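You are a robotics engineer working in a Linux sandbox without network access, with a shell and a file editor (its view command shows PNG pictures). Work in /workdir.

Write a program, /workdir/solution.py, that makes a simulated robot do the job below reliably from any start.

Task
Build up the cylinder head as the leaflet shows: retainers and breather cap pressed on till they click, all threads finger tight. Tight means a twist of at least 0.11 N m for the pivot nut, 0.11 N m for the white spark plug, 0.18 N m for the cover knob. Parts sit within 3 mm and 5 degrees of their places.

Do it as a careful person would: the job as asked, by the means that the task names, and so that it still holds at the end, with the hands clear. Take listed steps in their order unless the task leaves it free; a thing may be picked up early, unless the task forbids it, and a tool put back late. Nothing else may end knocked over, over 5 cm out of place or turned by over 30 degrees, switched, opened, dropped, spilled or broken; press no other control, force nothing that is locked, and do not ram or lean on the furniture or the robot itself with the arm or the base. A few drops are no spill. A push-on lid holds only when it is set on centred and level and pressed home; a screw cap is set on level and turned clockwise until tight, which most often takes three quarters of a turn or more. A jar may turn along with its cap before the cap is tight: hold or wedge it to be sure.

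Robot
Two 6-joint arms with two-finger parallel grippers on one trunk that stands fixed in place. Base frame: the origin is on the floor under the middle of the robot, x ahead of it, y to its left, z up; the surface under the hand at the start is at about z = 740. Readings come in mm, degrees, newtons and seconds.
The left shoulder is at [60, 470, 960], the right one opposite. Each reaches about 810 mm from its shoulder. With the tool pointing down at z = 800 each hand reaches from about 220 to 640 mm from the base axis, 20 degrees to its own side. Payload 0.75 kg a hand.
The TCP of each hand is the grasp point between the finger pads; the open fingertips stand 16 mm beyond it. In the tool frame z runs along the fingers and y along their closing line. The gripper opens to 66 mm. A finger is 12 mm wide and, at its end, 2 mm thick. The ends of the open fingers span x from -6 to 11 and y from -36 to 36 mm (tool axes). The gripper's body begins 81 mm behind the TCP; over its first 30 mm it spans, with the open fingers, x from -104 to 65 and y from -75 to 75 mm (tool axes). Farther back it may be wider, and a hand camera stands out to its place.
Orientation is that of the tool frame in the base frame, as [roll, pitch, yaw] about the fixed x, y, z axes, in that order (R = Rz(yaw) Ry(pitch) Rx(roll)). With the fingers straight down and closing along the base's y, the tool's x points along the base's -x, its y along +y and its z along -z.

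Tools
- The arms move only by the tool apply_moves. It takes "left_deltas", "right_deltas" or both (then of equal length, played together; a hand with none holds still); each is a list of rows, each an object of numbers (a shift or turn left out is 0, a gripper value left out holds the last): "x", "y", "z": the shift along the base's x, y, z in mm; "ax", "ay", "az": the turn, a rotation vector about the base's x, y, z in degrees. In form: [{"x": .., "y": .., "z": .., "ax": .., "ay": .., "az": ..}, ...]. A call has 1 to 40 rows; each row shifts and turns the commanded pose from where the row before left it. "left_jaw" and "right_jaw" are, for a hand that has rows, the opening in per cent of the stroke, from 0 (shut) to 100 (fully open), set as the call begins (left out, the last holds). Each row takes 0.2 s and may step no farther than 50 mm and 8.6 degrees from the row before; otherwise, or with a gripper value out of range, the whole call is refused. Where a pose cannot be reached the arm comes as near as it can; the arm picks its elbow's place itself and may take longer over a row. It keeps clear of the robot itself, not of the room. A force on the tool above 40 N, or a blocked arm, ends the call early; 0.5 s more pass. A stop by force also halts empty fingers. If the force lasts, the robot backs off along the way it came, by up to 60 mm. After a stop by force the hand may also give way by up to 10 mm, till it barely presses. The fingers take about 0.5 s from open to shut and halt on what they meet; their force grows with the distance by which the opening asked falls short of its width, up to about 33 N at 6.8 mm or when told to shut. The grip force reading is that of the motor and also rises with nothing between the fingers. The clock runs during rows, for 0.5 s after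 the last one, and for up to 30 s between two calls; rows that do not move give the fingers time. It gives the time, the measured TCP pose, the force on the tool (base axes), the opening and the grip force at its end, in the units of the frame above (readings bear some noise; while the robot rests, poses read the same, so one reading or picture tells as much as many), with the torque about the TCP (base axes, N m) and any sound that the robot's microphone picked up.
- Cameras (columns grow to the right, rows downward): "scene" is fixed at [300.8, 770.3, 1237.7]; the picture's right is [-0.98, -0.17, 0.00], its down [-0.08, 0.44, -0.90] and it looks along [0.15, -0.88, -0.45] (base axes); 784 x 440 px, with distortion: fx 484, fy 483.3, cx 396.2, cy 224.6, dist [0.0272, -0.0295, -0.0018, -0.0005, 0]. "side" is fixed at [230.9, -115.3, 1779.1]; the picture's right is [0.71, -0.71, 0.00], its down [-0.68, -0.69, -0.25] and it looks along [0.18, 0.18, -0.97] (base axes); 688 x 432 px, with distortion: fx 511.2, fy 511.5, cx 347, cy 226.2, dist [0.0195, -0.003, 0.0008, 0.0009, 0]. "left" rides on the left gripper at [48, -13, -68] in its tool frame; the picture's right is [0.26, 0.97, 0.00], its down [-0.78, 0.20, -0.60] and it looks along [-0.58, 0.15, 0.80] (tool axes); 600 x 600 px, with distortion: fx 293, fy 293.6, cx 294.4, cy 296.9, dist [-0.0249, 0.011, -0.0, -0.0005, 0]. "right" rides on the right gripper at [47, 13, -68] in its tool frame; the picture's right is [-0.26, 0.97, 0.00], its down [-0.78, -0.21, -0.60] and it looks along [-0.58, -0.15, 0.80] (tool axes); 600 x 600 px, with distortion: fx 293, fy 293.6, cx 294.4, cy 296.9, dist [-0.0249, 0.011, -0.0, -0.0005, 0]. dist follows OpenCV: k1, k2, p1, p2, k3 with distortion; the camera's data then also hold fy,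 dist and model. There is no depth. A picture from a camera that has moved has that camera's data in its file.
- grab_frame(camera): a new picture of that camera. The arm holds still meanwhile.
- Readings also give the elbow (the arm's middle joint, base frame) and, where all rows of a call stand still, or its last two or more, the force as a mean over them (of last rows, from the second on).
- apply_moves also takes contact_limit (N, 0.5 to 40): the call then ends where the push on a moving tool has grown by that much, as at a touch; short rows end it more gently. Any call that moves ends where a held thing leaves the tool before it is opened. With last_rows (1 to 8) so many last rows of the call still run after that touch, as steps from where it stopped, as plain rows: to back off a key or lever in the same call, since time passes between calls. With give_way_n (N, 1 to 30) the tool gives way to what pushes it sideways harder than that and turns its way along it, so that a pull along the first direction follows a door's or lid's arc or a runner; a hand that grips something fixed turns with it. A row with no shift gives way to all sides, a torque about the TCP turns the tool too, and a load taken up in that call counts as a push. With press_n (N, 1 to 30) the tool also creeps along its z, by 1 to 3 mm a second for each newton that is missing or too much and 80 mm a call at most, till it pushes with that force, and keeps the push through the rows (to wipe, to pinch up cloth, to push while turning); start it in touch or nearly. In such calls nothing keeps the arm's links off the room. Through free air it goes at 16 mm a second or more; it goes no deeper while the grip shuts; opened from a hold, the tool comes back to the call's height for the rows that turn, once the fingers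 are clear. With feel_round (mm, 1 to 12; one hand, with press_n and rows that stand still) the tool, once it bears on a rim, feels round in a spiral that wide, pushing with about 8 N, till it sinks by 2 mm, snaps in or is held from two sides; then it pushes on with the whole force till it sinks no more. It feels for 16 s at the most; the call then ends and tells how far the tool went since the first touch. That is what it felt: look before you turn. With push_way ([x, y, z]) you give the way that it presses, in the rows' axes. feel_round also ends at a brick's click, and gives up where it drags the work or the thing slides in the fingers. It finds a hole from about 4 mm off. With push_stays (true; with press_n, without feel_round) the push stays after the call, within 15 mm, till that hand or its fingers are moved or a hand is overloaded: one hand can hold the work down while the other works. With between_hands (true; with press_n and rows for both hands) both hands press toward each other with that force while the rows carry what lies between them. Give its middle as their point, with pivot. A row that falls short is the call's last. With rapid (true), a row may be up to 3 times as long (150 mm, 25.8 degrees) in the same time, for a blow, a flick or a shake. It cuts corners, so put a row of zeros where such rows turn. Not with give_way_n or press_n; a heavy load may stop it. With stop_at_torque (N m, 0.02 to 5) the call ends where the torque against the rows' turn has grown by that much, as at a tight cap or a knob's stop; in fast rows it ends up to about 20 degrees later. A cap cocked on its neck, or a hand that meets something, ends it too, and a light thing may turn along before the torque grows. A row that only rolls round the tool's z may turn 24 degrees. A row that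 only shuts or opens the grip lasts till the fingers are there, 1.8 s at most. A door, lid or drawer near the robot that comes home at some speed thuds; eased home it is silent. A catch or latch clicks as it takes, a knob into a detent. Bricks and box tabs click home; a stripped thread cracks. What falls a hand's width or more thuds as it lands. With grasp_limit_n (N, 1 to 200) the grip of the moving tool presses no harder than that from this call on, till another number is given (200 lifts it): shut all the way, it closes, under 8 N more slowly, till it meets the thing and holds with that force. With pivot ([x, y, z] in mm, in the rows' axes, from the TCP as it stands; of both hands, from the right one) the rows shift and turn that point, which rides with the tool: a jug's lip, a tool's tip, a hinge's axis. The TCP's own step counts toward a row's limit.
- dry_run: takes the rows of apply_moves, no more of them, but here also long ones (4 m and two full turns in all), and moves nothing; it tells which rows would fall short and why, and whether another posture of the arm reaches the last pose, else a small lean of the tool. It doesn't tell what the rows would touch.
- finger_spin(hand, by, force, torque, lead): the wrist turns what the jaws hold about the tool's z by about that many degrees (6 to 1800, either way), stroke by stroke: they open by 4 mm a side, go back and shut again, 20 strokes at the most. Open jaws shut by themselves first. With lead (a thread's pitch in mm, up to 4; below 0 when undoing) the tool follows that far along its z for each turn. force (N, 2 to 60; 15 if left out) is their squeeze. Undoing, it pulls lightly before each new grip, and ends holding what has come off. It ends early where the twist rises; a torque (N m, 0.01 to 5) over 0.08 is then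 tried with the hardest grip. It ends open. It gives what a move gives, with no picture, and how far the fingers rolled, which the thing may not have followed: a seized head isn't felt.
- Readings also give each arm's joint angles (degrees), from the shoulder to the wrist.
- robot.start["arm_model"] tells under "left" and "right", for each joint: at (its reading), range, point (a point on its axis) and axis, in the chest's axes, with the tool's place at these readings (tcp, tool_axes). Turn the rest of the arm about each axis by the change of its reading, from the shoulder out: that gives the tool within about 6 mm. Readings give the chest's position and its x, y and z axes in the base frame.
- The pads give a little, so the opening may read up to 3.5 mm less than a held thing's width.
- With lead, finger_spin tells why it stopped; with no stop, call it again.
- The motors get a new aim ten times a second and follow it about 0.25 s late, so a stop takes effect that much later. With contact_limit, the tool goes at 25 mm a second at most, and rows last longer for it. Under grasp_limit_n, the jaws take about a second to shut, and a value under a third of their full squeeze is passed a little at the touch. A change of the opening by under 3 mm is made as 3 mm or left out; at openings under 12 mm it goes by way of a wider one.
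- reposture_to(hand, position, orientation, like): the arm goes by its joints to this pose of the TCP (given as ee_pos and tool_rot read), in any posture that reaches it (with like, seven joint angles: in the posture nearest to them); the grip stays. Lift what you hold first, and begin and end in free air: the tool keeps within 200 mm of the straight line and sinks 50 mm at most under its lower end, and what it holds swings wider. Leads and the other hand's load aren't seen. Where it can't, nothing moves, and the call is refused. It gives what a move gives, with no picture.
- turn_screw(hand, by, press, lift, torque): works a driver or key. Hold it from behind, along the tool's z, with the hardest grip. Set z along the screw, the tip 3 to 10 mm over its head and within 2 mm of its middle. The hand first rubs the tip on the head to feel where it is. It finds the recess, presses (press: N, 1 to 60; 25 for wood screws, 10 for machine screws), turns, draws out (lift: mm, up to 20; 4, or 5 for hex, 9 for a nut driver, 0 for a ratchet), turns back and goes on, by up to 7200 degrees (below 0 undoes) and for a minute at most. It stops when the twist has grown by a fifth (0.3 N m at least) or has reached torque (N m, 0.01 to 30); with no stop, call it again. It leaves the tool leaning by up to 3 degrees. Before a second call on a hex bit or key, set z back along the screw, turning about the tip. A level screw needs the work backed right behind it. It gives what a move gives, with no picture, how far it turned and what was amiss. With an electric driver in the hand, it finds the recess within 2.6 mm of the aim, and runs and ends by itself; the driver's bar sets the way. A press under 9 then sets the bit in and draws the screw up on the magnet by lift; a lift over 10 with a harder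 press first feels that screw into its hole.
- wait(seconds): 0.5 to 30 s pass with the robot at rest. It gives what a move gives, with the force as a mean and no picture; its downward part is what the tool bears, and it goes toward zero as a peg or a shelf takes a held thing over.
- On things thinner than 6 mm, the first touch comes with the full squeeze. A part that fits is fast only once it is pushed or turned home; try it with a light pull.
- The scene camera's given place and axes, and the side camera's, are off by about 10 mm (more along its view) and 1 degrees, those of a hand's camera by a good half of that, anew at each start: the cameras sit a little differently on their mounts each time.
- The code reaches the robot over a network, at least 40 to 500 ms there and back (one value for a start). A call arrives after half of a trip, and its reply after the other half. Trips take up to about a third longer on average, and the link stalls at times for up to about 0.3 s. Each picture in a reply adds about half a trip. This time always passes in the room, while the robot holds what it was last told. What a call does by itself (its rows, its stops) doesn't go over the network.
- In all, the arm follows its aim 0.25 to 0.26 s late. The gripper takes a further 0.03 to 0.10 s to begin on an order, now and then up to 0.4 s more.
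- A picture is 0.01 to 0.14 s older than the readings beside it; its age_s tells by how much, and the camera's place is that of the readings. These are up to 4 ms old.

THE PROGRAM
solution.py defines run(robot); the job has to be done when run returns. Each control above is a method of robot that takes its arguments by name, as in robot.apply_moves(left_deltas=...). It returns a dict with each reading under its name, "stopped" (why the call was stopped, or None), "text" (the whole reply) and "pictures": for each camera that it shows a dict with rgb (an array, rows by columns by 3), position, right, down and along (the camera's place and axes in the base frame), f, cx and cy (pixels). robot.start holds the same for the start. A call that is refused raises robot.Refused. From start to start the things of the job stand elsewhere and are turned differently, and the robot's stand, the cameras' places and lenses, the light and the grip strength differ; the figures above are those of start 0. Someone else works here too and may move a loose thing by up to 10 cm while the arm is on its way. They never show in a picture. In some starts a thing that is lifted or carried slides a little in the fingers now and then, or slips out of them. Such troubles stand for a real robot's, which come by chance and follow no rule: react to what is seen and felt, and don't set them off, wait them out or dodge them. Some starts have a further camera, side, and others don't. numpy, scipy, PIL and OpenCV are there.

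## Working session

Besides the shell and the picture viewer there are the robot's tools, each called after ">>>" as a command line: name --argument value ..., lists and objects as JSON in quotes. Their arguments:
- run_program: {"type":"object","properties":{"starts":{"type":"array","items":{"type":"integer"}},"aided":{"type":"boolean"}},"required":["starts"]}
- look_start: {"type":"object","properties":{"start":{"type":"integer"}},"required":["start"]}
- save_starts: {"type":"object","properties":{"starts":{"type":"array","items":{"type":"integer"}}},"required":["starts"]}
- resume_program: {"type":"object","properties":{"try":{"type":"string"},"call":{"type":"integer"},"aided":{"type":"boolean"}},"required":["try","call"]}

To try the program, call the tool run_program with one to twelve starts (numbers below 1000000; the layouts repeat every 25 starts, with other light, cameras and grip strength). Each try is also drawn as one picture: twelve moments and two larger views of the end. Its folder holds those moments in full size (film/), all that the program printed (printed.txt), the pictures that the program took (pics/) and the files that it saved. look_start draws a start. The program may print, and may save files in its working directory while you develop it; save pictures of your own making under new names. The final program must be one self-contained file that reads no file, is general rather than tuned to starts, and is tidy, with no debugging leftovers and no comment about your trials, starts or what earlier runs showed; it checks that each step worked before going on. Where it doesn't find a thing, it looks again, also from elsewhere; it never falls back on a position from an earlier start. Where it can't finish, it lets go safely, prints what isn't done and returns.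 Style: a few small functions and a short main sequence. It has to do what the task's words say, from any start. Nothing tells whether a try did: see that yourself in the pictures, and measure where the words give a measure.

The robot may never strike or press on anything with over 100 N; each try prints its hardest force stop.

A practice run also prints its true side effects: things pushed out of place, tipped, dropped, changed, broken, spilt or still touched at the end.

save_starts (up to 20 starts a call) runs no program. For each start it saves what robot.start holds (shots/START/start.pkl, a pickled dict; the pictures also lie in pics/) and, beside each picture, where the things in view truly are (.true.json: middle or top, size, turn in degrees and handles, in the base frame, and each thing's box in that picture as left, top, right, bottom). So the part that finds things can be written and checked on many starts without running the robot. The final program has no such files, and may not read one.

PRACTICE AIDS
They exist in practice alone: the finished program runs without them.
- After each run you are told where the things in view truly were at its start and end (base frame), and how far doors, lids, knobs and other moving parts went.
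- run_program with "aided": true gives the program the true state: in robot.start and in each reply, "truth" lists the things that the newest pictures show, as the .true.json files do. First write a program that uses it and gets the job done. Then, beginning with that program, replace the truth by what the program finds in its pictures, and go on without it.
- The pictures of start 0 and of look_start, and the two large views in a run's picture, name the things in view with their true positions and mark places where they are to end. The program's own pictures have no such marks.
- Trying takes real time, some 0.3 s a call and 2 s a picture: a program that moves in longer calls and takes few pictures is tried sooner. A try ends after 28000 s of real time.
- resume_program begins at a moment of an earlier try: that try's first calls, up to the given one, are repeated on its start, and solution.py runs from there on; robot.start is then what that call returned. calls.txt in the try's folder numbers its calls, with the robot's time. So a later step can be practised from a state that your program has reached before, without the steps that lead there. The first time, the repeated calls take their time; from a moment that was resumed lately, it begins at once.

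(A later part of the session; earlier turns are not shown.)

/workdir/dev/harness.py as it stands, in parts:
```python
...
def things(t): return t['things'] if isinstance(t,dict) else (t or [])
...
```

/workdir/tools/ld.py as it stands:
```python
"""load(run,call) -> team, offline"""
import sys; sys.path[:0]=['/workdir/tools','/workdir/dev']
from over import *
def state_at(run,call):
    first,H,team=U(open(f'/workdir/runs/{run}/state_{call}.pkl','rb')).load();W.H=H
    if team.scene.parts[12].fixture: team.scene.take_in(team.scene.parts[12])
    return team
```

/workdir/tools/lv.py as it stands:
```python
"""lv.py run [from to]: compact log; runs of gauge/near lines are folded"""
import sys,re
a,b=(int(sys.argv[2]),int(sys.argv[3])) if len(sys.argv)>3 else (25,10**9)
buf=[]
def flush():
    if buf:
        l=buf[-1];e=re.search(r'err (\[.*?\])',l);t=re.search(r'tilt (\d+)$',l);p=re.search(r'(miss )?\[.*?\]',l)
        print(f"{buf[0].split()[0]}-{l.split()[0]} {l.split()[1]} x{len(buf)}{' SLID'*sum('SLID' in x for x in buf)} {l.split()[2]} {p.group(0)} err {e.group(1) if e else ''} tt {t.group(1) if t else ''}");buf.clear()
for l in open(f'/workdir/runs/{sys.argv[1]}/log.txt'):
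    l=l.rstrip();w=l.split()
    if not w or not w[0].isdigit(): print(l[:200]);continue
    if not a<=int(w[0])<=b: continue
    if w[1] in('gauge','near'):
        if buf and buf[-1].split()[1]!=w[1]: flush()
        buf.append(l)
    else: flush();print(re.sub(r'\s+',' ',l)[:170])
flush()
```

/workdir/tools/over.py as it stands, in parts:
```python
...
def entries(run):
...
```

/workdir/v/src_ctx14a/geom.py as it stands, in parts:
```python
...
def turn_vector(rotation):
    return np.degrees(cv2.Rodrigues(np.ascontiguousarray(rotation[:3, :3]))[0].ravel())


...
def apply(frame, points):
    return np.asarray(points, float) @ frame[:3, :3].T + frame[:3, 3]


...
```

```bash
cd /workdir && python tools/lv.py 027_start114 1436 1700 | cut -c1-150
```

```text
1436 inspect 0.88 True [ 18.3 -0.1 102.5] tilt 0.4 yaw -0 |true [ 18. 0.3 135. ] err [ 0.2 -0.2 0. ] yaw -3 tilt 0
1436 == knob#13 placed=False t=1694 real=4171 cpu=366
1436 plan knob right cost 18 lean -63 w 26.0 gap 38.00859144976559 final True tilt 24
1439 !! SETBACK knob the cover knob does not lie as was thought F [-18.2, -6.1, -0.5] T [-0.04, 0.07, 0.07] gap 66.0
1441 == knob#13 placed=False t=1711 real=4197 cpu=369
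1447 search
1447 knob [ 107.8 -193.4 2.5] tilt 80.0 yaw -102 0.36
1447 == knob#13 placed=False t=1731 real=4233 cpu=375
1447 plan knob right cost 19 lean -63 w 26.0 gap 38.00859144976559 final True tilt 17
1449 confirm [ 108.5 -192.7 2.4] tilt 79.9 yaw -102 0.36 |true [ 117. -154.2 9. ] err [-0.5 -2. 0.1] yaw -28 tilt 80
1451-1459 near x5 0.85 miss [0.5 0.3 3.3] err [-1.3 -1.5  0.1] tt 80
1463-1463 gauge x1 0.83/1 [ 110.5 -192.4   41.7] err [-1.4 -2.8  0.1] tt 81
1463 == knob#13 placed=False t=1751 real=4274 cpu=378
1464 watch left [-128.4 110.1 162.2]
1467-1476 gauge x4 0.85/2 [ 20.2   0.7 167.8] err [ 3.  -2.5 -0.2] tt 5
1476 lower 46.5 0 51.23
1476 caught [ 22.5 0.2 239.4] roll 69.3 F [-8.9, -3.0, 4.1] T [-0.14, 0.07, -0.08] gap 25.8 [ 20.2 0.7 167.8]
1479-1500 gauge x8 0.82/2 [ 20.6   0.5 168. ] err [ 3.3 -2.8  0. ] tt 5
1500 lower 46.5 0 51.44
1500 caught [ 20.5 -0.4 239.4] roll 67.1 F [13.2, 2.4, 4.3] T [-0.12, 0.13, 0.02] gap 25.8 [ 20.6 0.5 168. ]
1503-1524 gauge x8 0.83/2 [ 20.7  -0.3 168.1] err [ 4.5 -3.8  0.1] tt 6
1524 lower 46.5 0 51.51
1524 caught [ 20.8 -1.5 239.3] roll 67.0 F [-10.4, -3.2, 2.7] T [-0.13, -0.06, -0.09] gap 25.8 [ 20.7 -0.3 168.1]
1527-1545 gauge x7 0.86/2 [ 19.1   1.3 167.7] err [ 3.  -3.1 -0.3] tt 5
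1545 lower 46.5 0 51.15
1545 caught [ 21.5 0.3 239.4] roll 68.8 F [-10.1, -2.9, 3.7] T [-0.08, 0.15, -0.01] gap 25.8 [ 19.1 1.3 167.7]
1548-1569 gauge x8 0.84/2 [ 19.2   2.1 167.6] err [ 2.9 -2.1 -0.4] tt 5
1569 lower 46.5 0 51.02
1569 caught [ 21.5 -0.3 239.3] roll 67.6 F [-9.8, -2.9, 3.3] T [-0.11, 0.03, -0.08] gap 25.8 [ 19.2 2.1 167.6]
1572-1593 gauge x8 0.86/2 [ 19.8  -2.2 168. ] err [ 3.9 -3.  -0.1] tt 3
1593 lower 46.5 0 51.3
1593 caught [ 18.9 -0.3 239.5] roll 68.5 F [-10.7, -4.4, 2.2] T [-0.11, 0.08, -0.08] gap 25.8 [ 19.8 -2.2 168. ]
1596-1617 gauge x8 0.81/2 [ 20.4  -1.7 167.8] err [ 3.  -2.8  0.8] tt 5
1617 lower 46.5 0 51.19
1617 caught [ 22.5 -1.9 239.2] roll 69.0 F [-10.7, -4.2, 2.1] T [-0.16, 0.02, -0.11] gap 25.8 [ 20.4 -1.7 167.8]
1620-1620 gauge x1 0.83/2 [ 22.6  -0.8 172.3] err [ 3.  -3.2  0.3] tt 5
1620 !! SETBACK knob the cover knob does not go in F [-1.8, 0.3, -5.2] T [-0.02, -0.17, -0.06] gap 25.8
1622 == knob#13 placed=False t=1851 real=4642 cpu=400
1626-1626 gauge x1 0.84/2 [ 22.5   2.7 181.2] err [ 1.4 -1.   1.2] tt 4
1628 watch left [-95.5 139.6 162.2]
1631-1643 gauge x5 0.82/2 [ 20.6  -1.9 162. ] err [ 1.4 -1.1  1. ] tt 4
1643 lower 46.5 0 45.37
1646-1646 gauge x1 0.80/2 [ 20.3  -1.6 143. ] err [ 1.5 -1.6  1. ] tt 3
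1646 lower 27.37 0.0 26.45
1649-1649 gauge x1 0.77/2 [ 20.7  -2.3 129.3] err [ 0.9 -1.8  1.3] tt 2
1649 lower 8.45 0.0 12.68
1652-1652 gauge x1 0.81/2 [ 20.7  -3.1 117.3] err [ 1.1 -1.6  1.2] tt 0
1652 lower 0 0.0 0.55
1652 caught [ 19.7 -1.5 188.3] roll 59.0 F [-13.5, -3.3, 1.2] T [-0.28, -0.03, -0.08] gap 25.5 [ 20.7 -3.1 117.3]
1655-1676 gauge x8 0.85/2 [ 19.1  -0.1 167.8] err [ 1.6 -2.   0.8] tt 5
1676 lower 46.5 0 51.17
1679-1679 gauge x1 0.83/2 [ 20.4  -3.5 159.9] err [ 1.  -0.7  0.9] tt 4
1679 lower 50.17 2.5 43.36
1682-1682 gauge x1 0.80/2 [ 20.5  -2.8 134.1] err [ 2.  -1.5  1.1] tt 3
1682 lower 25.36 2.5 17.49
1685-1685 gauge x1 0.79/2 [ 21.4  -3.7 116.6] err [ 1.8 -2.1  0.5] tt 0
1685 lower 0 2.5 -0.1
1685 caught [ 20.7 -2.6 187.9] roll 60.5 F [-7.6, -0.8, 9.8] T [-0.16, 0.0, -0.09] gap 25.5 [ 21.4 -3.7 116.6]
1688-1700 gauge x5 0.81/2 [ 19.1  -0.6 170.4] err [ 2.4 -1.7  0.4] tt 5
```

```bash
cd /workdir && grep -E "^(1459|1463|1467|1476|1500|1524|1626|1643|1652) " runs/027_start114/log.txt | cut -c1-220; python tools/over.py 027_start114 400 1.6 2 1499 1500 1651 1652
```

```text
1459   near 0.85 miss [0.5 0.3 3.3] |true [ 117.  -154.2    9. ] err [-1.3 -1.5  0.1] yaw -28 tilt 80
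1463   gauge 0.83/1  [ 110.5 -192.4   41.7] tilt 80.3 yaw -98 dhold [0. 0. 0.] [0. 0. 0.] gap 25.8 |true [ 120. -153.   48.] err [-1.4 -2.8  0.1] yaw -28 tilt 81
1463 == knob#13 placed=False t=1751 real=4274 cpu=378
1467   gauge 0.79/2  [ 23.6  -2.7 187.5] tilt 4.9 yaw -45 dhold [-0.  0.  0.] [0. 0. 0.] gap 25.8 |true [ 18.    1.3 225. ] err [ 3.  -2.1  0.4] yaw 40 tilt 1
1476   gauge 0.85/2  [ 20.2   0.7 167.8] tilt 0.8 yaw -44 dhold [-0.  0.  0.] [0. 0. 0.] gap 25.8 |true [ 17.8   3.3 206. ] err [ 3.  -2.5 -0.2] yaw 40 tilt 5
1476   lower 46.5 0 51.23
1476   caught [ 22.5   0.2 239.4] roll 69.3 F [-8.9, -3.0, 4.1] T [-0.14, 0.07, -0.08] gap 25.8   [ 20.2   0.7 167.8]
1500   gauge 0.82/2  [ 20.6   0.5 168. ] tilt 0.8 yaw -46 dhold [ 0. -0.  0.] [0. 0. 0.] gap 25.8 |true [ 16.8   3.2 206. ] err [ 3.3 -2.8  0. ] yaw 39 tilt 5
1500   lower 46.5 0 51.44
1500   caught [ 20.5  -0.4 239.4] roll 67.1 F [13.2, 2.4, 4.3] T [-0.12, 0.13, 0.02] gap 25.8   [ 20.6   0.5 168. ]
1524   gauge 0.83/2  [ 20.7  -0.3 168.1] tilt 0.8 yaw -45 dhold [ 0. -0.  0.] [0. 0. 0.] gap 25.8 |true [ 15.8   3.1 206. ] err [ 4.5 -3.8  0.1] yaw 40 tilt 6
1524   lower 46.5 0 51.51
1524   caught [ 20.8  -1.5 239.3] roll 67.0 F [-10.4, -3.2, 2.7] T [-0.13, -0.06, -0.09] gap 25.8   [ 20.7  -0.3 168.1]
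1626   gauge 0.84/2  [ 22.5   2.7 181.2] tilt 2.1 yaw -43 dhold [0. 0. 0.] [0. 0. 0.] gap 25.8 |true [ 21.9   2.5 218. ] err [ 1.4 -1.   1.2] yaw 41 tilt 4
1643   gauge 0.82/2  [ 20.6  -1.9 162. ] tilt 1.3 yaw -43 dhold [0. 0. 0.] [0. 0. 0.] gap 25.8 |true [ 20.1  -0.6 199. ] err [ 1.4 -1.1  1. ] yaw 41 tilt 4
1643   lower 46.5 0 45.37
1652   gauge 0.81/2  [ 20.7  -3.1 117.3] tilt 3.6 yaw -45 dhold [ 0. -0.  0.] [0. 0. 0.] gap 25.5 |true [ 18.    0.3 154. ] err [ 1.1 -1.6  1.2] yaw 35 tilt 0
1652   lower 0 0.0 0.55
1652   caught [ 19.7  -1.5 188.3] roll 59.0 F [-13.5, -3.3, 1.2] T [-0.28, -0.03, -0.08] gap 25.5   [ 20.7  -3.1 117.3]
```

View /workdir/v/a.png

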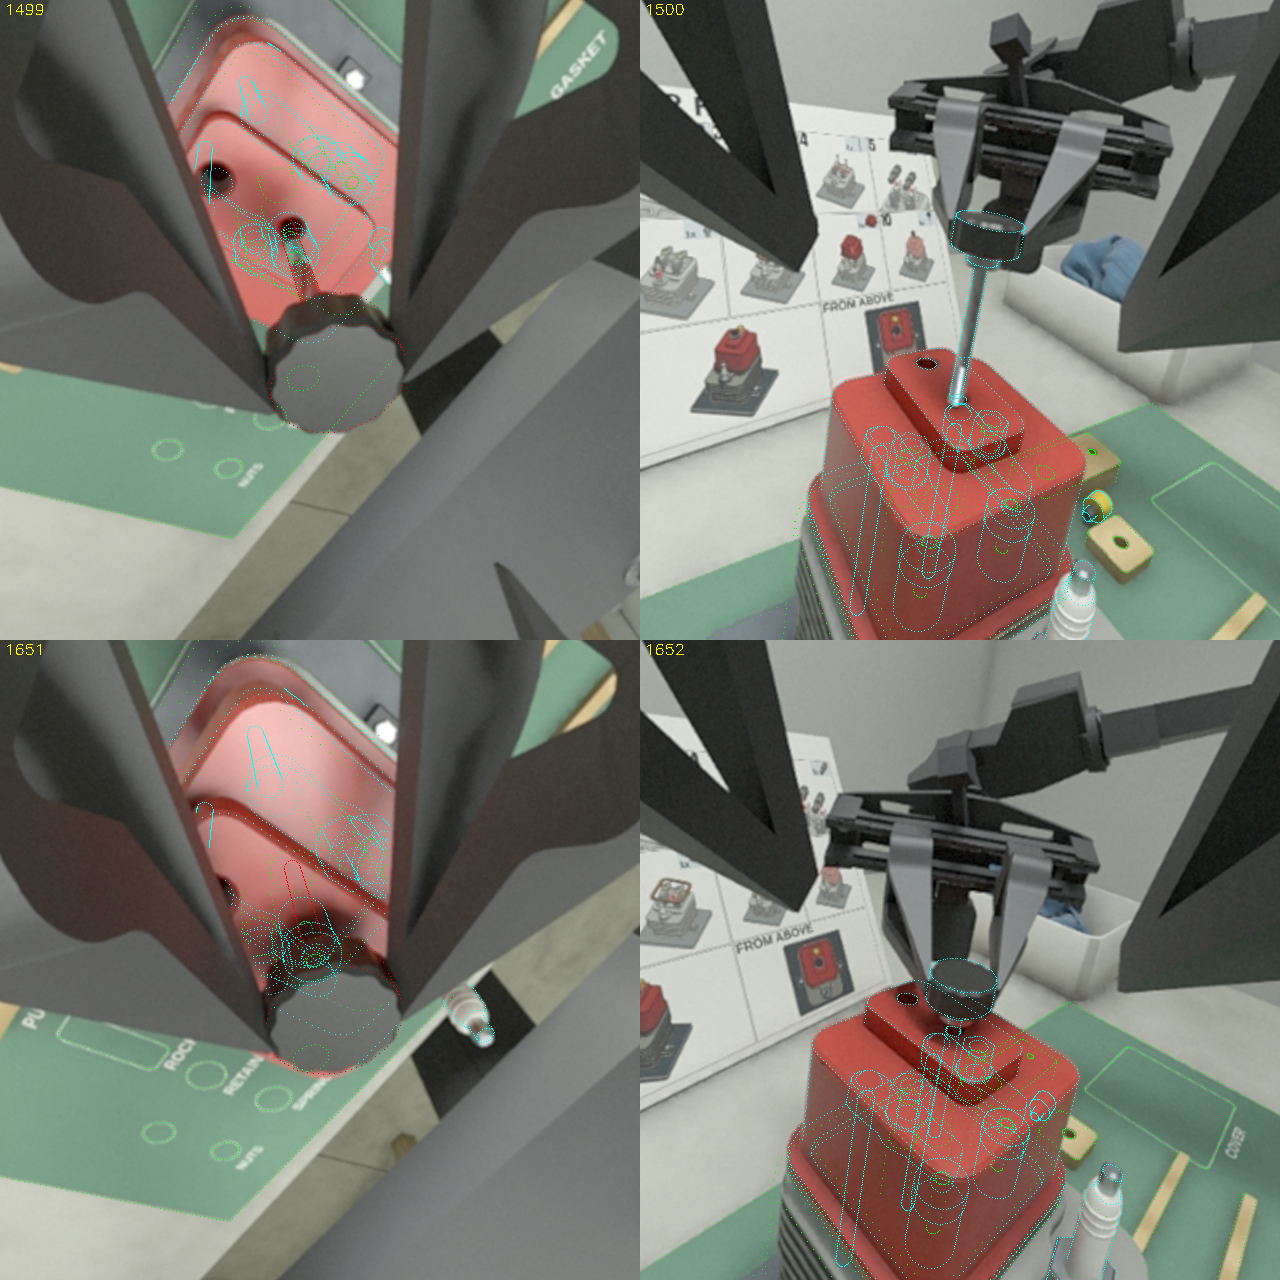

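```bash
cd /workdir && python tools/over.py 027_start114 200 3.2 2 1499 1499n 1466 1466n; cp v/a.png v/b.png; python - <<'E'
import sys; sys.path[:0]=['/workdir/tools']
from ld import *
E=entries('027_start114')
for c in (1462,1463,1466,1467,1499,1500,1651,1652):
    if c in E:
        e=E[c];print(c,e['side'],round(e['share'],2),'cam',e['pose'][:3,3].round(1),'seat',e['seat'][:3,3].round(1),turn_vector(e['seat']).round(1),'pad',apply(e['tool'],PAD).round(1), None if e['hold'] is None else (e['hold'][:3,3].round(1), e['hold'][:3,2].round(3)))
        t=e['truth'];print('   ',[ (x['name'],x['centre'],x['yaw'],x['tilt']) for x in things(t) if 'knob' in x['name'] or 'cover' in x['name']])
E
```

```text
1463 right 0.91 cam [148.4 -59.8 119.4] seat [ 47.6   7.7 -71.7] [-25.7 -33.8 100.8] pad [ 126.  -123.    54.8] (array([-60.4,  -0.2,  43.8]), array([ 0.9,  0. , -0.5]))
    [('rocker cover', [444.0, -171.0, 885.0], -93.0, 0), ('cover knob', [535.0, -331.0, 798.0], -118.0, 81)]
1466 right 0.9 cam [ 61.8 -31.8 336. ] seat [ 47.6   7.7 -71.7] [-25.7 -33.8 100.8] pad [ 19.7  -0.1 259.2] (array([-60.4,  -0.2,  43.8]), array([ 0.9,  0. , -0.5]))
    [('rocker cover', [444.0, -171.0, 885.0], -93.0, 0), ('cover knob', [444.0, -170.0, 975.0], -50.0, 1)]
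1467 left 0.91 cam [-115.4  110.   283.1] seat [ 45.1 -14.9 -71.1] [-30.9 -24.1  72.8] pad [-45.5  59.3 250.3] (array([-62.3,   0.5,  38.9]), array([ 0.9, -0. , -0.4]))
    [('rocker cover', [444.0, -171.0, 885.0], -93.0, 0), ('cover knob', [444.0, -170.0, 975.0], -50.0, 1)]
1499 right 0.88 cam [ 67.9 -37.5 310.4] seat [ 47.6   7.7 -71.7] [-25.7 -33.8 100.8] pad [ 20.5  -0.4 239.4] (array([-63.1,   1. ,  35.9]), array([ 0.9, -0. , -0.3]))
    [('rocker cover', [444.0, -171.0, 885.0], -93.0, 0), ('cover knob', [443.0, -168.0, 956.0], -51.0, 5)]
1500 left 0.88 cam [-114.4  108.8  283.9] seat [ 45.1 -14.9 -71.1] [-30.9 -24.1  72.8] pad [-44.3  58.1 251.5] (array([-62.6,   0.8,  36.8]), array([ 0.9, -0. , -0.4]))
    [('rocker cover', [444.0, -171.0, 885.0], -93.0, 0), ('cover knob', [443.0, -168.0, 956.0], -51.0, 5)]
1651 right 0.92 cam [ 66.7 -39.5 259.3] seat [ 47.6   7.7 -71.7] [-25.7 -33.8 100.8] pad [ 19.7  -1.5 188.3] (array([-62.6,  -1.5,  37.3]), array([ 0.9,  0. , -0.4]))
    [('rocker cover', [444.0, -170.0, 885.0], -93.0, 0), ('cover knob', [444.0, -171.0, 904.0], -55.0, 0)]
1652 left 0.91 cam [-82.4 134.7 280.4] seat [ 45.1 -14.9 -71.1] [-30.9 -24.1  72.8] pad [-27.9  67.9 247.3] (array([-63.4,  -2. ,  34.1]), array([ 1. ,  0. , -0.3]))
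    [('rocker cover', [444.0, -170.0, 885.0], -93.0, 0), ('cover knob', [444.0, -171.0, 904.0], -55.0, 0)]
```

View /workdir/v/b.png

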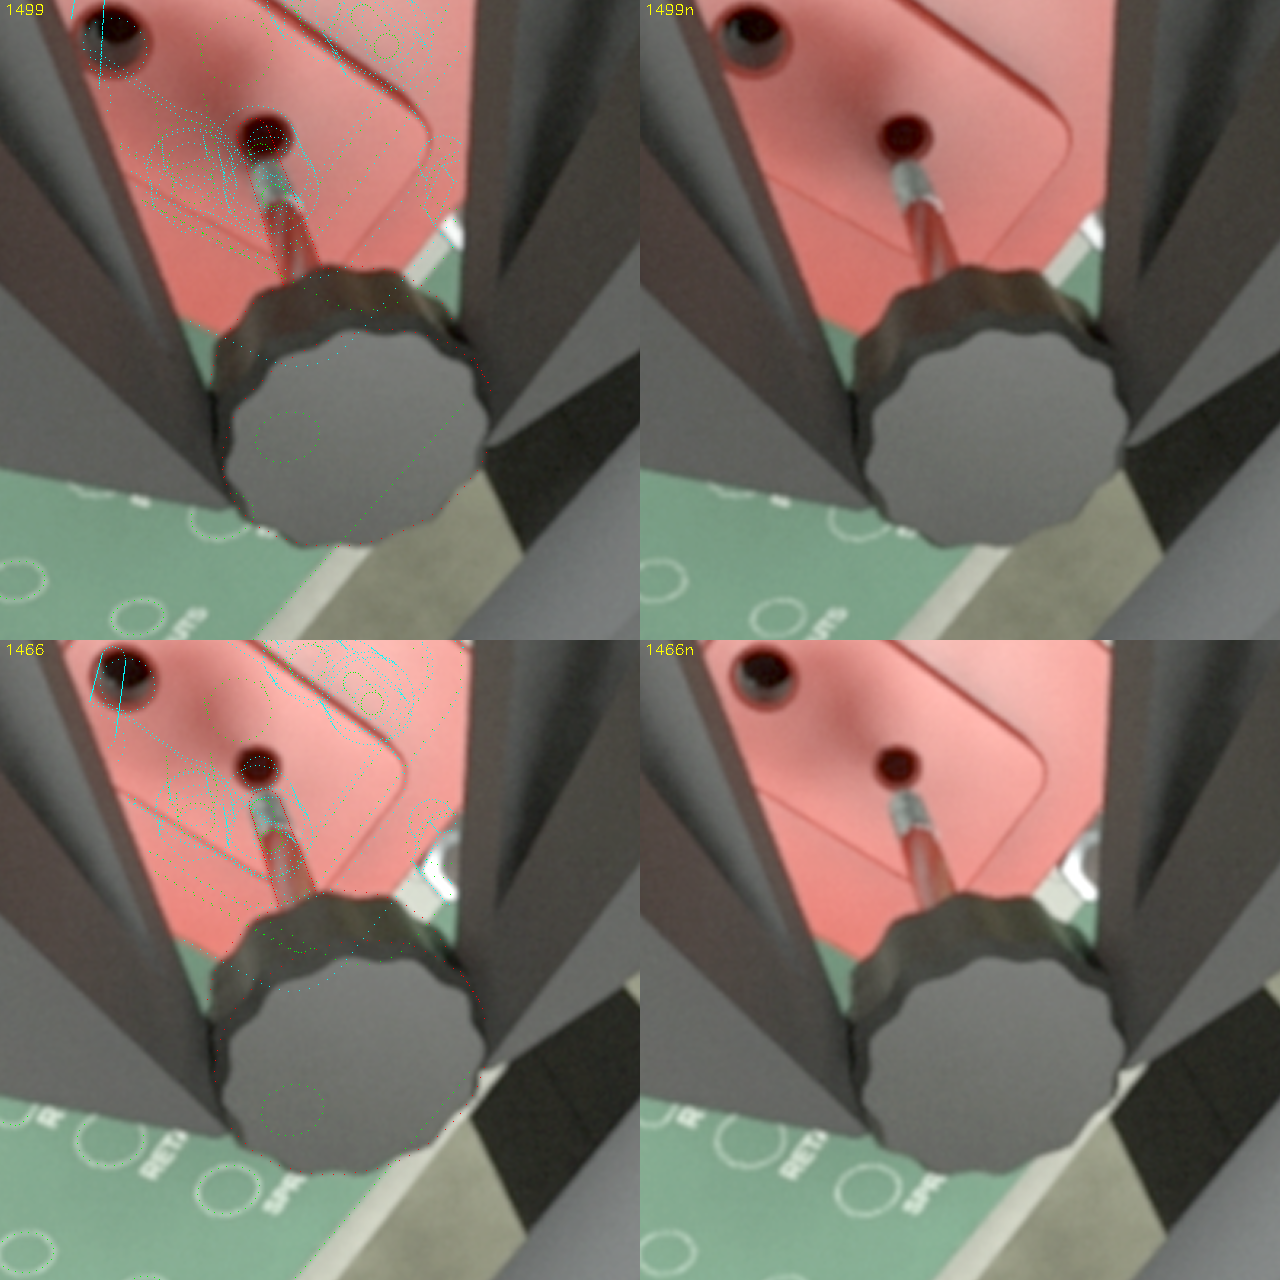

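```bash
cd /workdir && python tools/lv.py 027_start117 159 420 | cut -c1-150 | grep -v "^[0-9]* lower"
```

```text
159 inspect 0.82 True [-3. 21.3 95.3] tilt 1.1 yaw -0 |true [ -4.3 20.2 107. ] err [ 1.1 1. -1.2] yaw -160 tilt 0
159 == spring#1 placed=False t=242 real=659 cpu=112
159 plan spring left cost 33 lean -99 w 19 gap 31.0 final False tilt 1
162 !! SETBACK spring the valve spring does not lie as was thought F [-11.3, 4.7, 1.9] T [-0.01, 0.1, 0.13] gap 66.0
164 == spring#1 placed=False t=262 real=682 cpu=119
170 search
170 spring [168.1 126.7 -1. ] tilt 88.5 yaw -178 0.29
170 == spring#1 placed=False t=281 real=710 cpu=124
170 plan spring left cost 30 lean -54 w 19 gap 26.0 final True tilt 40
172 weak look left 0.5
172 confirm [166.4 124.3 -1.1] tilt 88.6 yaw -178 0.29 |true [179.4 123.8 -1. ] err [-2.5 0.7 0.2] yaw 2 tilt 90
174 weak look left 0.5
174-174 near x1 1.00 miss [-1.2  0.8  0.2] err [-4.2  0.1  0.2] tt 90
176 weak look left 0.5
176-176 near x1 1.00 miss [ 1.  -0.4  0.6] err [-4.5 -0.1  0.2] tt 90
179 weak look left 0.5
179-179 gauge x1 0.97/1 [186.5 124.8  38.2] err [-4.4 -0.4  0.7] tt 90
179 == spring#1 placed=False t=294 real=728 cpu=126
180 watch right [ 42. -205.8 133.7]
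183-189 gauge x3 0.69/2 [ -3.2 -21.  125.1] err [-0.6 -0.2  1.6] tt 176
192-192 gauge x1 0.67/2 [ -4.4 -21.4 108.2] err [-0.7 -0.5  2.7] tt 176
195-195 gauge x1 0.60/2 [ -3.9 -20.1 100.7] err [-0.4 -0.3  3.2] tt 176
198-198 gauge x1 0.74/2 [ -4.5 -20.2 102.5] err [-0.9 -0.4  5. ] tt 176
201-201 gauge x1 0.75/2 [ -4.6 -20.3 102.8] err [-1.2 -0.3  5.3] tt 176
204-204 gauge x1 0.71/2 [ -4.9 -20.6 102.8] err [-1.7  0.4  6.3] tt 180
207-207 gauge x1 0.63/2 [ -4.6 -19.6 100.2] err [-0.6  0.4  2.7] tt 179
210-210 gauge x1 0.64/2 [ -4.8 -19.7 100.6] err [-0.4  0.4  4.1] tt 180
210 caught [ -6.7 -20.3 108.9] roll 72.3 F [-0.6, 1.6, 20.1] T [0.45, -0.38, -0.04] gap 18.0 [ -4.8 -19.7 100.6]
213-219 gauge x3 0.74/2 [ -3.9 -19.9 121.7] err [ 0.6 -0.3  1.2] tt 179
222-222 gauge x1 0.72/2 [ -2.6 -20.5 105.3] err [0.2 0.4 1.8] tt 178
225-225 gauge x1 0.64/2 [ -3.5 -20.   99.2] err [ 0.2 -0.2  1.7] tt 178
228-228 gauge x1 0.68/2 [ -3.5 -20.1  99.4] err [ 0.2 -0.2  1.9] tt 178
231-231 gauge x1 0.65/2 [ -3.6 -20.1  99.4] err [ 0.2 -0.2  1.9] tt 178
234-234 gauge x1 0.63/2 [ -3.7 -20.   99.7] err [-0.1 -0.   2.2] tt 179
237-237 gauge x1 0.66/2 [ -4.  -20.  100.4] err [-0.4  0.1  2.9] tt 179
237 caught [ -6.2 -20.6 108.7] roll 78.4 F [0.6, 4.8, 15.1] T [0.29, -0.49, -0.07] gap 17.9 [ -4. -20. 100.4]
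240-246 gauge x3 0.71/2 [ -4.2 -19.7 121.6] err [ 0.3 -0.   2.1] tt 178
249-249 gauge x1 0.74/2 [ -3.4 -19.4 105. ] err [0.1 0.2 1.5] tt 177
252-252 gauge x1 0.71/2 [ -3.4 -20.6 100.6] err [0.1 0.2 3.1] tt 179
255-255 gauge x1 0.73/2 [ -3.5 -20.4 101.5] err [-0.   0.4  4. ] tt 179
258-258 gauge x1 0.72/2 [ -3.9 -20.3 101.4] err [-0.1  0.8  3.9] tt 178
261-261 gauge x1 0.72/2 [ -4.  -20.2 101.5] err [-0.2 -0.1  4. ] tt 178
264-264 gauge x1 0.71/2 [ -4.1 -20.1 101.7] err [-0.3  0.1  4.2] tt 179
269 inspect 0.83 False [ -4.2 -20.2 102.6] tilt 1.5 yaw -164 |true [ -3.7 -19.9 107. ] err [-0.4 -0. 6.1] yaw -72 tilt 180
269 !! SETBACK spring the valve spring does not sit right F [0.3, -0.4, -5.5] T [-0.11, -0.08, 0.0] gap 24.0
271 == spring#1 placed=False t=365 real=993 cpu=143
271 plan spring left cost 7 lean -9 w 19 gap 31.0 final True tilt 8
274 confirm [ -2.7 -19.7 102.5] tilt 2.2 yaw -164 0.29 |true [ -3.7 -19.9 107. ] err [1. 0.6 6. ] yaw -72 tilt 180
276-278 near x2 0.92 miss [ 0.8 -0.2 -0.5] err [1.3 1.7 6. ] tt 180
281-281 gauge x1 0.89/1 [ -2.1 -18.2 140.1] err [2.  2.2 5.6] tt 178
281 == spring#1 placed=False t=380 real=1019 cpu=145
282 watch right [-157.2 -139.2 133.7]
285-303 gauge x7 0.56/2 [ -4.2 -20.3 121.8] err [0.6 0.4 0.3] tt 177
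306-306 gauge x1 0.60/2 [ -4.2 -22.4 105.6] err [ 0.8 -0.4  1.1] tt 177
309-309 gauge x1 0.73/2 [ -3.3 -19.6 101.6] err [1.7 0.1 4.1] tt 178
312-312 gauge x1 0.75/2 [ -2.5 -20.3 102.3] err [1.6 0.6 5.8] tt 180
315-315 gauge x1 0.70/2 [ -2.9 -20.5 101.7] err [1.2 0.5 5.2] tt 180
318-318 gauge x1 0.74/2 [ -3.2 -20.4 102. ] err [0.8 0.5 5.5] tt 180
321-321 gauge x1 0.67/2 [ -3.4 -20.3 101.4] err [0.8 0.7 4.9] tt 180
321 caught [ -2. -20.7 112.8] roll 117.8 F [1.9, 0.5, 14.0] T [0.13, -0.11, -0.1] gap 18.5 [ -3.4 -20.3 101.4]
324-342 gauge x7 SLID 0.60/2 [ -4.1 -20.  124.2] err [-0.2 -0.1  0.7] tt 180
345-345 gauge x1 0.63/2 [ -3.4 -23.  109. ] err [ 0.6 -0.   1.5] tt 179
348-348 gauge x1 0.64/2 [ -3.2 -20.1 101.6] err [1.  1.  4.1] tt 179
351-351 gauge x1 0.77/2 [ -3.  -19.9 102.4] err [0.9 0.9 5.9] tt 180
354-354 gauge x1 0.70/2 [ -2.8 -20.1 101.7] err [1.2 0.9 5.2] tt 180
357-357 gauge x1 0.73/2 [ -3.1 -19.7 102.2] err [0.9 1.2 5.7] tt 180
360-360 gauge x1 0.77/2 [ -3.2 -19.8 101.5] err [0.9 1.2 5. ] tt 180
360 caught [ -1. -20.2 106. ] roll 112.9 F [1.4, 0.4, 16.6] T [0.29, 0.03, -0.1] gap 18.5 [ -3.2 -19.8 101.5]
363-375 gauge x5 0.66/2 [ -4.1 -21.5 123. ] err [0.1 0.  3.4] tt 178
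378-378 gauge x1 0.74/2 [ -3.4 -21.3 105.3] err [ 0.3 -0.5  1.8] tt 179
381-381 gauge x1 0.79/2 [ -3.3 -20.3 100.8] err [ 0.7 -0.4  3.3] tt 179
384-384 gauge x1 0.84/2 [ -3.3 -20.1 101.3] err [ 0.7 -0.2  4.8] tt 180
387-387 gauge x1 0.83/2 [ -3.3 -20.  101.3] err [ 0.6 -0.1  3.8] tt 180
390-390 gauge x1 0.83/2 [ -3.2 -19.9 101.8] err [0.8 0.1 5.3] tt 180
393-393 gauge x1 0.83/2 [ -3.4 -19.8 101.5] err [0.6 0.2 5. ] tt 180
398 inspect 0.71 False [ -3.6 -19.9 101.8] tilt 2.4 yaw -178 |true [ -3.7 -18.9 107. ] err [ 0.2 -0.6 5.2] yaw -95 tilt 180
398 !! SETBACK spring the valve spring does not sit right F [0.2, 0.2, -4.9] T [-0.08, -0.08, 0.1] gap 24.5
400 == spring#1 placed=False t=462 real=1294 cpu=164
400 plan spring left cost 6 lean 0 w 19 gap 31.0 final True tilt 2
403 confirm [ -3.4 -19.3 101.7] tilt 2.6 yaw -178 0.29 |true [ -3.7 -18.9 107. ] err [0.3 0.1 5.2] yaw -95 tilt 180
405-407 near x2 0.70 miss [-0.   1.5  0.2] err [1.4 1.5 5.2] tt 180
410-410 gauge x1 0.94/1 [ -2.  -18.1 139.2] err [2.  2.4 5.7] tt 178
410 == spring#1 placed=False t=477 real=1317 cpu=167
411 watch right [-166.2 -31.3 115.8]
414-420 gauge x3 0.86/2 [ -4.7 -19.2 127.3] err [-0.7 -0.1  0.8] tt 174
```

```bash
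cd /workdir && python tools/lv.py 027_start103 289 345 | cut -c1-170 | grep -v "^[0-9]* lower"; echo; python tools/lv.py 027_start107 791 930 | cut -c1-170 | grep -v "^[0-9]* lower"
```

```text
289 == retainer#3 placed=False t=524 real=1250 cpu=158
289 plan retainer left cost 7 lean 0 w 20 gap 32.4 final True tilt 0
291 confirm [-146.7 -3.4 0. ] tilt 0.0 yaw -169 0.56 |true [-148.2 -1.8 4. ] err [ 1.4 -1.5 -0.6] yaw 93 tilt 0
293-293 near x1 0.00 miss [-1.  1. -1.] err [ 1.4 -1.5 -0.6] tt 0
293 !! SETBACK retainer the spring retainer is not under the hand F [1.6, -2.4, 2.9] T [0.07, 0.05, -0.07] gap 32.1
295 == retainer#3 placed=False t=535 real=1261 cpu=160
295 plan retainer left cost 7 lean 0 w 20 gap 32.4 final True tilt 0
297 confirm [-146.7 -2.7 0. ] tilt 0.1 yaw -1 0.56 |true [-148.2 -1.8 4. ] err [ 1.5 -0.8 -0.6] yaw 93 tilt 0
299-299 near x1 0.00 miss [ 1.9 -3.5 -0.3] err [ 1.5 -0.8 -0.6] tt 0
299 !! SETBACK retainer the spring retainer is not under the hand F [0.5, -2.3, 3.3] T [0.11, 0.06, 0.1] gap 32.1
301 == retainer#3 placed=False t=544 real=1272 cpu=162
301 plan retainer left cost 9 lean 0 w 20 gap 32.4 final True tilt 0
303 confirm [-146.6 -2.9 0. ] tilt 0.1 yaw -1 0.56 |true [-148.2 -1.8 4. ] err [ 1.6 -1. -0.6] yaw 93 tilt 0
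305-305 near x1 0.00 miss [-0.2 -1.7 -1.1] err [ 1.6 -1.  -0.6] tt 0
305 !! SETBACK retainer the spring retainer is not under the hand F [0.6, -2.4, 3.2] T [0.13, 0.02, -0.08] gap 32.1
306 == retainer#3 placed=False t=551 real=1282 cpu=164
306 plan retainer left cost 16 lean 0 w 20 gap 32.4 final True tilt 0
308 confirm [-146.5 -2.8 0. ] tilt 0.2 yaw -1 0.56 |true [-148.2 -1.8 4. ] err [ 1.6 -1. -0.6] yaw 93 tilt 0
310-310 near x1 0.00 miss [ 0.3  0.4 -0.4] err [ 1.6 -1.  -0.6] tt 0
310 !! SETBACK retainer the spring retainer is not under the hand F [1.8, -2.0, 2.9] T [0.09, -0.02, 0.02] gap 32.1
311 == retainer#3 placed=False t=558 real=1290 cpu=166
311 plan retainer left cost 9 lean 0 w 20 gap 32.4 final True tilt 0
313 confirm [-146.6 -2.9 0. ] tilt 0.2 yaw -1 0.56 |true [-148.2 -1.8 4. ] err [ 1.6 -1. -0.6] yaw 93 tilt 0
315-315 near x1 0.00 miss [ 0.7 -1.5  2.1] err [ 1.6 -1.  -0.6] tt 0
315 !! SETBACK retainer the spring retainer is not under the hand F [-0.3, 0.6, 2.4] T [0.1, 0.02, -0.01] gap 32.1
316 == retainer#3 placed=False t=565 real=1300 cpu=168
316 plan retainer left cost 9 lean 0 w 20 gap 32.4 final True tilt 0
318 confirm [-146.3 -2.8 0. ] tilt 0.2 yaw -1 0.56 |true [-148.2 -1.8 4. ] err [ 1.9 -1. -0.6] yaw 93 tilt 0
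320-320 near x1 0.00 miss [ 0.8 -0.2 -2.8] err [ 1.9 -1.  -0.6] tt 0
320 !! SETBACK retainer the spring retainer is not under the hand F [0.3, -1.3, 3.4] T [0.1, 0.0, -0.04] gap 32.1
322 == retainer#3 placed=False t=574 real=1311 cpu=169
322 plan retainer left cost 13 lean 0 w 20 gap 32.4 final True tilt 0
324 confirm [-146.7 -2.8 0. ] tilt 0.3 yaw -1 0.56 |true [-148.2 -1.8 4. ] err [ 1.4 -1. -0.6] yaw 93 tilt 0
326-326 near x1 0.00 miss [ 0.3 -0.   1.6] err [ 1.4 -1.  -0.6] tt 0
326 !! SETBACK retainer the spring retainer is not under the hand F [0.3, -1.0, 3.0] T [0.1, -0.01, -0.04] gap 32.1
328 == retainer#3 placed=False t=582 real=1321 cpu=171
328 plan retainer left cost 15 lean 0 w 20 gap 32.4 final True tilt 0
330 confirm [-147.3 -3.4 0. ] tilt 0.3 yaw -1 0.56 |true [-148.2 -1.8 4. ] err [ 0.9 -1.5 -0.6] yaw 93 tilt 0
332-332 near x1 0.92 miss [ 0.1  0.2 -1.1] err [ 1.  -1.5 -0.6] tt 0
334 weak look left 0.5
334-334 near x1 0.88 miss [ 1.  -0.8  0.1] err [ 1.1 -1.5 -0.6] tt 0
337-337 gauge x1 0.83/1 [-147.4   -4.4   43.3] err [ 0.6 -1.5 -0.3] tt 0
337 == retainer#3 placed=False t=602 real=1347 cpu=175
338 watch right [-217.5 -45.4 188.2]
341-344 gauge x2 0.91/2 [ -2.6 -22.7 137.9] err [ 0.1 -0.8  0.3] tt 3

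791 tight [ 17.9 -20.2 137. ] tilt 0.3 yaw -53 0.95 True |true [ 18. -20. 145.] err [-0.1 -0.1 -1.7] yaw 161 tilt 0
791 == plug#10 placed=False t=1338 real=2610 cpu=199
791 plan plug right cost 39 lean -63 w 13.2 gap 32.275351670364266 final True tilt 31
793 confirm [ 42.2 -107. 11.3] tilt 88.4 yaw 77 0.46 |true [ 78. -116. 11.] err [ 1.7 -0.2 1.4] yaw 167 tilt 90
795-797 near x2 0.72 miss [ 1.  -0.8  1.2] err [ 3.1 -1.7  1.3] tt 90
798 !! SETBACK plug the fingers did not close on the spark plug F [-4.2, -1.5, 3.0] T [-0.08, 0.11, 0.04] gap 16.3
800 == plug#10 placed=False t=1359 real=2646 cpu=206
800 plan plug right cost 39 lean -63 w 13.2 gap 32.29291323162245 final True tilt 26
803 confirm [ 43.2 -108.6 11.3] tilt 88.4 yaw 75 0.50 |true [ 79. -119. 11.] err [ 1.4 -0. 1.4] yaw 165 tilt 90
805-807 near x2 0.73 miss [ 0.8 -0.6  0.8] err [ 2.4 -0.8  1.3] tt 90
808 !! SETBACK plug the fingers did not close on the spark plug F [-12.7, -4.0, 2.9] T [-0.04, -0.09, 0.0] gap 15.8
810 == plug#10 placed=False t=1378 real=2676 cpu=213
810 plan plug right cost 43 lean -63 w 13.2 gap 32.29291323162245 final True tilt 25
813 confirm [ 45.2 -108.4 9.9] tilt 71.7 yaw 68 0.22 |true [ 79. -120. 11.] err [ 0.2 -2.3 11. ] yaw 163 tilt 90
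813 plan plug right cost 27 lean -63 w 11.0 gap 23.0 final True tilt 9
815 confirm [ 45.2 -108.8 9.9] tilt 71.7 yaw 70 0.22 |true [ 79. -120. 11.] err [ 0.5 -1.7 11. ] yaw 163 tilt 90
817-825 near x5 0.56 miss [-0.6 -0.7  0.9] err [ 6.3 -3.1 10.9] tt 90
826 !! SETBACK plug the fingers did not close on the spark plug F [-0.8, -0.1, 1.5] T [-0.1, 0.06, -0.1] gap 0.0
828 == plug#10 placed=False t=1404 real=2718 cpu=221
828 plan plug right cost 24 lean -72 w 11.5 gap 23.5 final True tilt 11
831 confirm [ 44.3 -108. 11.1] tilt 87.9 yaw 74 0.47 |true [ 79. -120. 11.] err [2.2 0.8 1.5] yaw 163 tilt 90
831 plan plug right cost 43 lean -63 w 13.2 gap 32.275351670364266 final True tilt 31
833 confirm [ 43.7 -108.6 11.1] tilt 87.9 yaw 73 0.47 |true [ 79. -120. 11.] err [ 1.4 -0.6 1.5] yaw 163 tilt 90
835-837 near x2 0.69 miss [1.1 0.6 0.2] err [ 2.7 -1.9  1.5] tt 90
838 !! SETBACK plug the fingers did not close on the spark plug F [-8.7, -1.7, 3.2] T [-0.12, -0.1, -0.07] gap 15.9
840 == plug#10 placed=False t=1426 real=2753 cpu=229
840 plan plug right cost 46 lean -63 w 13.2 gap 32.275351670364266 final True tilt 32
843 confirm [ 44.3 -107.5 9.3] tilt 88.1 yaw 72 0.31 |true [ 79. -120. 11.] err [ 2. 0.7 -0.4] yaw 164 tilt 90
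843 plan plug right cost 46 lean -63 w 13.2 gap 32.0277743733204 final True tilt 27
845 confirm [ 43.3 -107.3 9.3] tilt 88.0 yaw 72 0.31 |true [ 79. -120. 11.] err [ 1.1 1.1 -0.4] yaw 164 tilt 90
847-855 near x5 0.56 miss [-0.7  0.   1.6] err [ 1.4  0.6 -0.3] tt 90
857 !! SETBACK plug the fingers did not close on the spark plug F [1.4, 1.3, -0.5] T [0.0, -0.1, -0.03] gap 16.1
859 == plug#10 placed=False t=1459 real=2806 cpu=242
859 plan plug right cost 42 lean -63 w 13.2 gap 32.0277743733204 final True tilt 27
862 confirm [ 44. -104. 9.7] tilt 87.5 yaw 69 0.35 |true [ 79. -118. 11.] err [1. 0.2 0.4] yaw 160 tilt 90
864-866 near x2 0.56 miss [-1.6  0.1 -0.7] err [ 2.  -0.8  0.5] tt 90
867 !! SETBACK plug the fingers did not close on the spark plug F [1.0, -0.4, 3.1] T [-0.11, -0.01, 0.17] gap 17.2
870 == plug#10 placed=False t=1477 real=2836 cpu=249
870 plan plug right cost 39 lean -63 w 13.2 gap 28.711042586306643 final True tilt 26
873 confirm [ 46.2 -107.1 16.5] tilt 85.3 yaw 71 0.24 |true [ 79. -119. 11.] err [ 2.9 -2.4 8.7] yaw 160 tilt 90
873 plan plug right cost 38 lean -54 w 13.2 gap 24.14700045862707 final True tilt 34
875 confirm [ 46.7 -107.9 15.7] tilt 87.5 yaw 70 0.24 |true [ 79. -119. 11.] err [ 3.6 -3. 6.4] yaw 160 tilt 90
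875 plan plug right cost 40 lean -63 w 13.2 gap 28.192255542766436 final True tilt 24
877 confirm [ 45.9 -106. 15.8] tilt 87.7 yaw 71 0.24 |true [ 79. -119. 11.] err [ 3. -0.6 6.4] yaw 160 tilt 90
877 plan plug right cost 40 lean -63 w 13.2 gap 28.32367848018742 final True tilt 28
879 confirm [ 45.8 -107.6 15.8] tilt 87.7 yaw 70 0.24 |true [ 79. -119. 11.] err [ 2.8 -2.5 6.4] yaw 160 tilt 90
881-887 near x4 0.60 miss [0.4 0.5 1.2] err [ 3.9 -5.8  6.3] tt 90
888 !! SETBACK plug the fingers did not close on the spark plug F [9.5, 2.7, 1.2] T [0.01, 0.16, -0.03] gap 17.6
890 == plug#10 placed=False t=1522 real=2910 cpu=273
890 plan plug right cost 40 lean -63 w 13.2 gap 28.192255542766436 final True tilt 21
893 confirm [ 43.1 -109.9 9.4] tilt 87.3 yaw 75 0.33 |true [ 79. -120. 11.] err [1.4 0.2 0.2] yaw 166 tilt 90
893 plan plug right cost 43 lean -63 w 13.2 gap 29.463700133285045 final True tilt 24
895 confirm [ 43. -109.9 9.4] tilt 87.3 yaw 75 0.33 |true [ 79. -120. 11.] err [1.3 0.3 0.2] yaw 166 tilt 90
897-899 near x2 0.58 miss [-1.1 -0.3 -0.5] err [1.5 0.1 0.2] tt 90
902-902 gauge x1 0.52/1 [  46.4 -109.4   44.6] err [-0.2  0.8 -0.8] tt 87
902 == plug#10 placed=False t=1545 real=2947 cpu=283
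902 !! SETBACK plug the spark plug can't be put there as it is held F [8.1, 2.8, -4.3] T [0.01, -0.17, 0.03] gap 12.4
904 == plug#10 placed=False t=1548 real=2950 cpu=283
906-906 gauge x1 0.52/1 [  47.1 -109.1   44.7] err [ 0.6  1.5 -1. ] tt 87
906 !! SETBACK plug the spark plug can't be put there as it is held F [1.8, 1.5, -1.0] T [0.03, 0.13, 0.04] gap 12.4
907 == plug#10 placed=False t=1551 real=2956 cpu=284
909-916 gauge x4 0.46/1 [   9.9 -282.1   13.3] err [ 2.2 -1.6 -0.4] tt 96
919 aside [ 10.2 -282.8 13.5] tilt 95.0 yaw 171 0.33 |true [ 8. -242. 11.] err [ 2.5 -2.4 -0.9] yaw -90 tilt 96
919 == plug#10 placed=False t=1576 real=2999 cpu=288
919 plan plug right cost 25 lean -72 w 11.5 gap 23.594762315566726 final True tilt 23
921 confirm [ 10.5 -280.9 11.2] tilt 88.2 yaw -179 0.45 |true [ 9. -243. 11.] err [1.6 0.7 1.4] yaw -90 tilt 90
921 plan plug right cost 20 lean -54 w 11.5 gap 31.84246000000054 final True tilt 34
923 confirm [ 10.6 -280.7 11.4] tilt 88.4 yaw -179 0.45 |true [ 9. -243. 11.] err [1.6 0.9 1.4] yaw -90 tilt 90
925-927 near x2 0.75 miss [0.2 0.7 0.7] err [1.6 3.8 1.4] tt 90
930-930 gauge x1 0.67/1 [  11.7 -276.4   51.8] err [2.1 4.2 1. ] tt 90
930 == plug#10 placed=False t=1589 real=3025 cpu=291
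```

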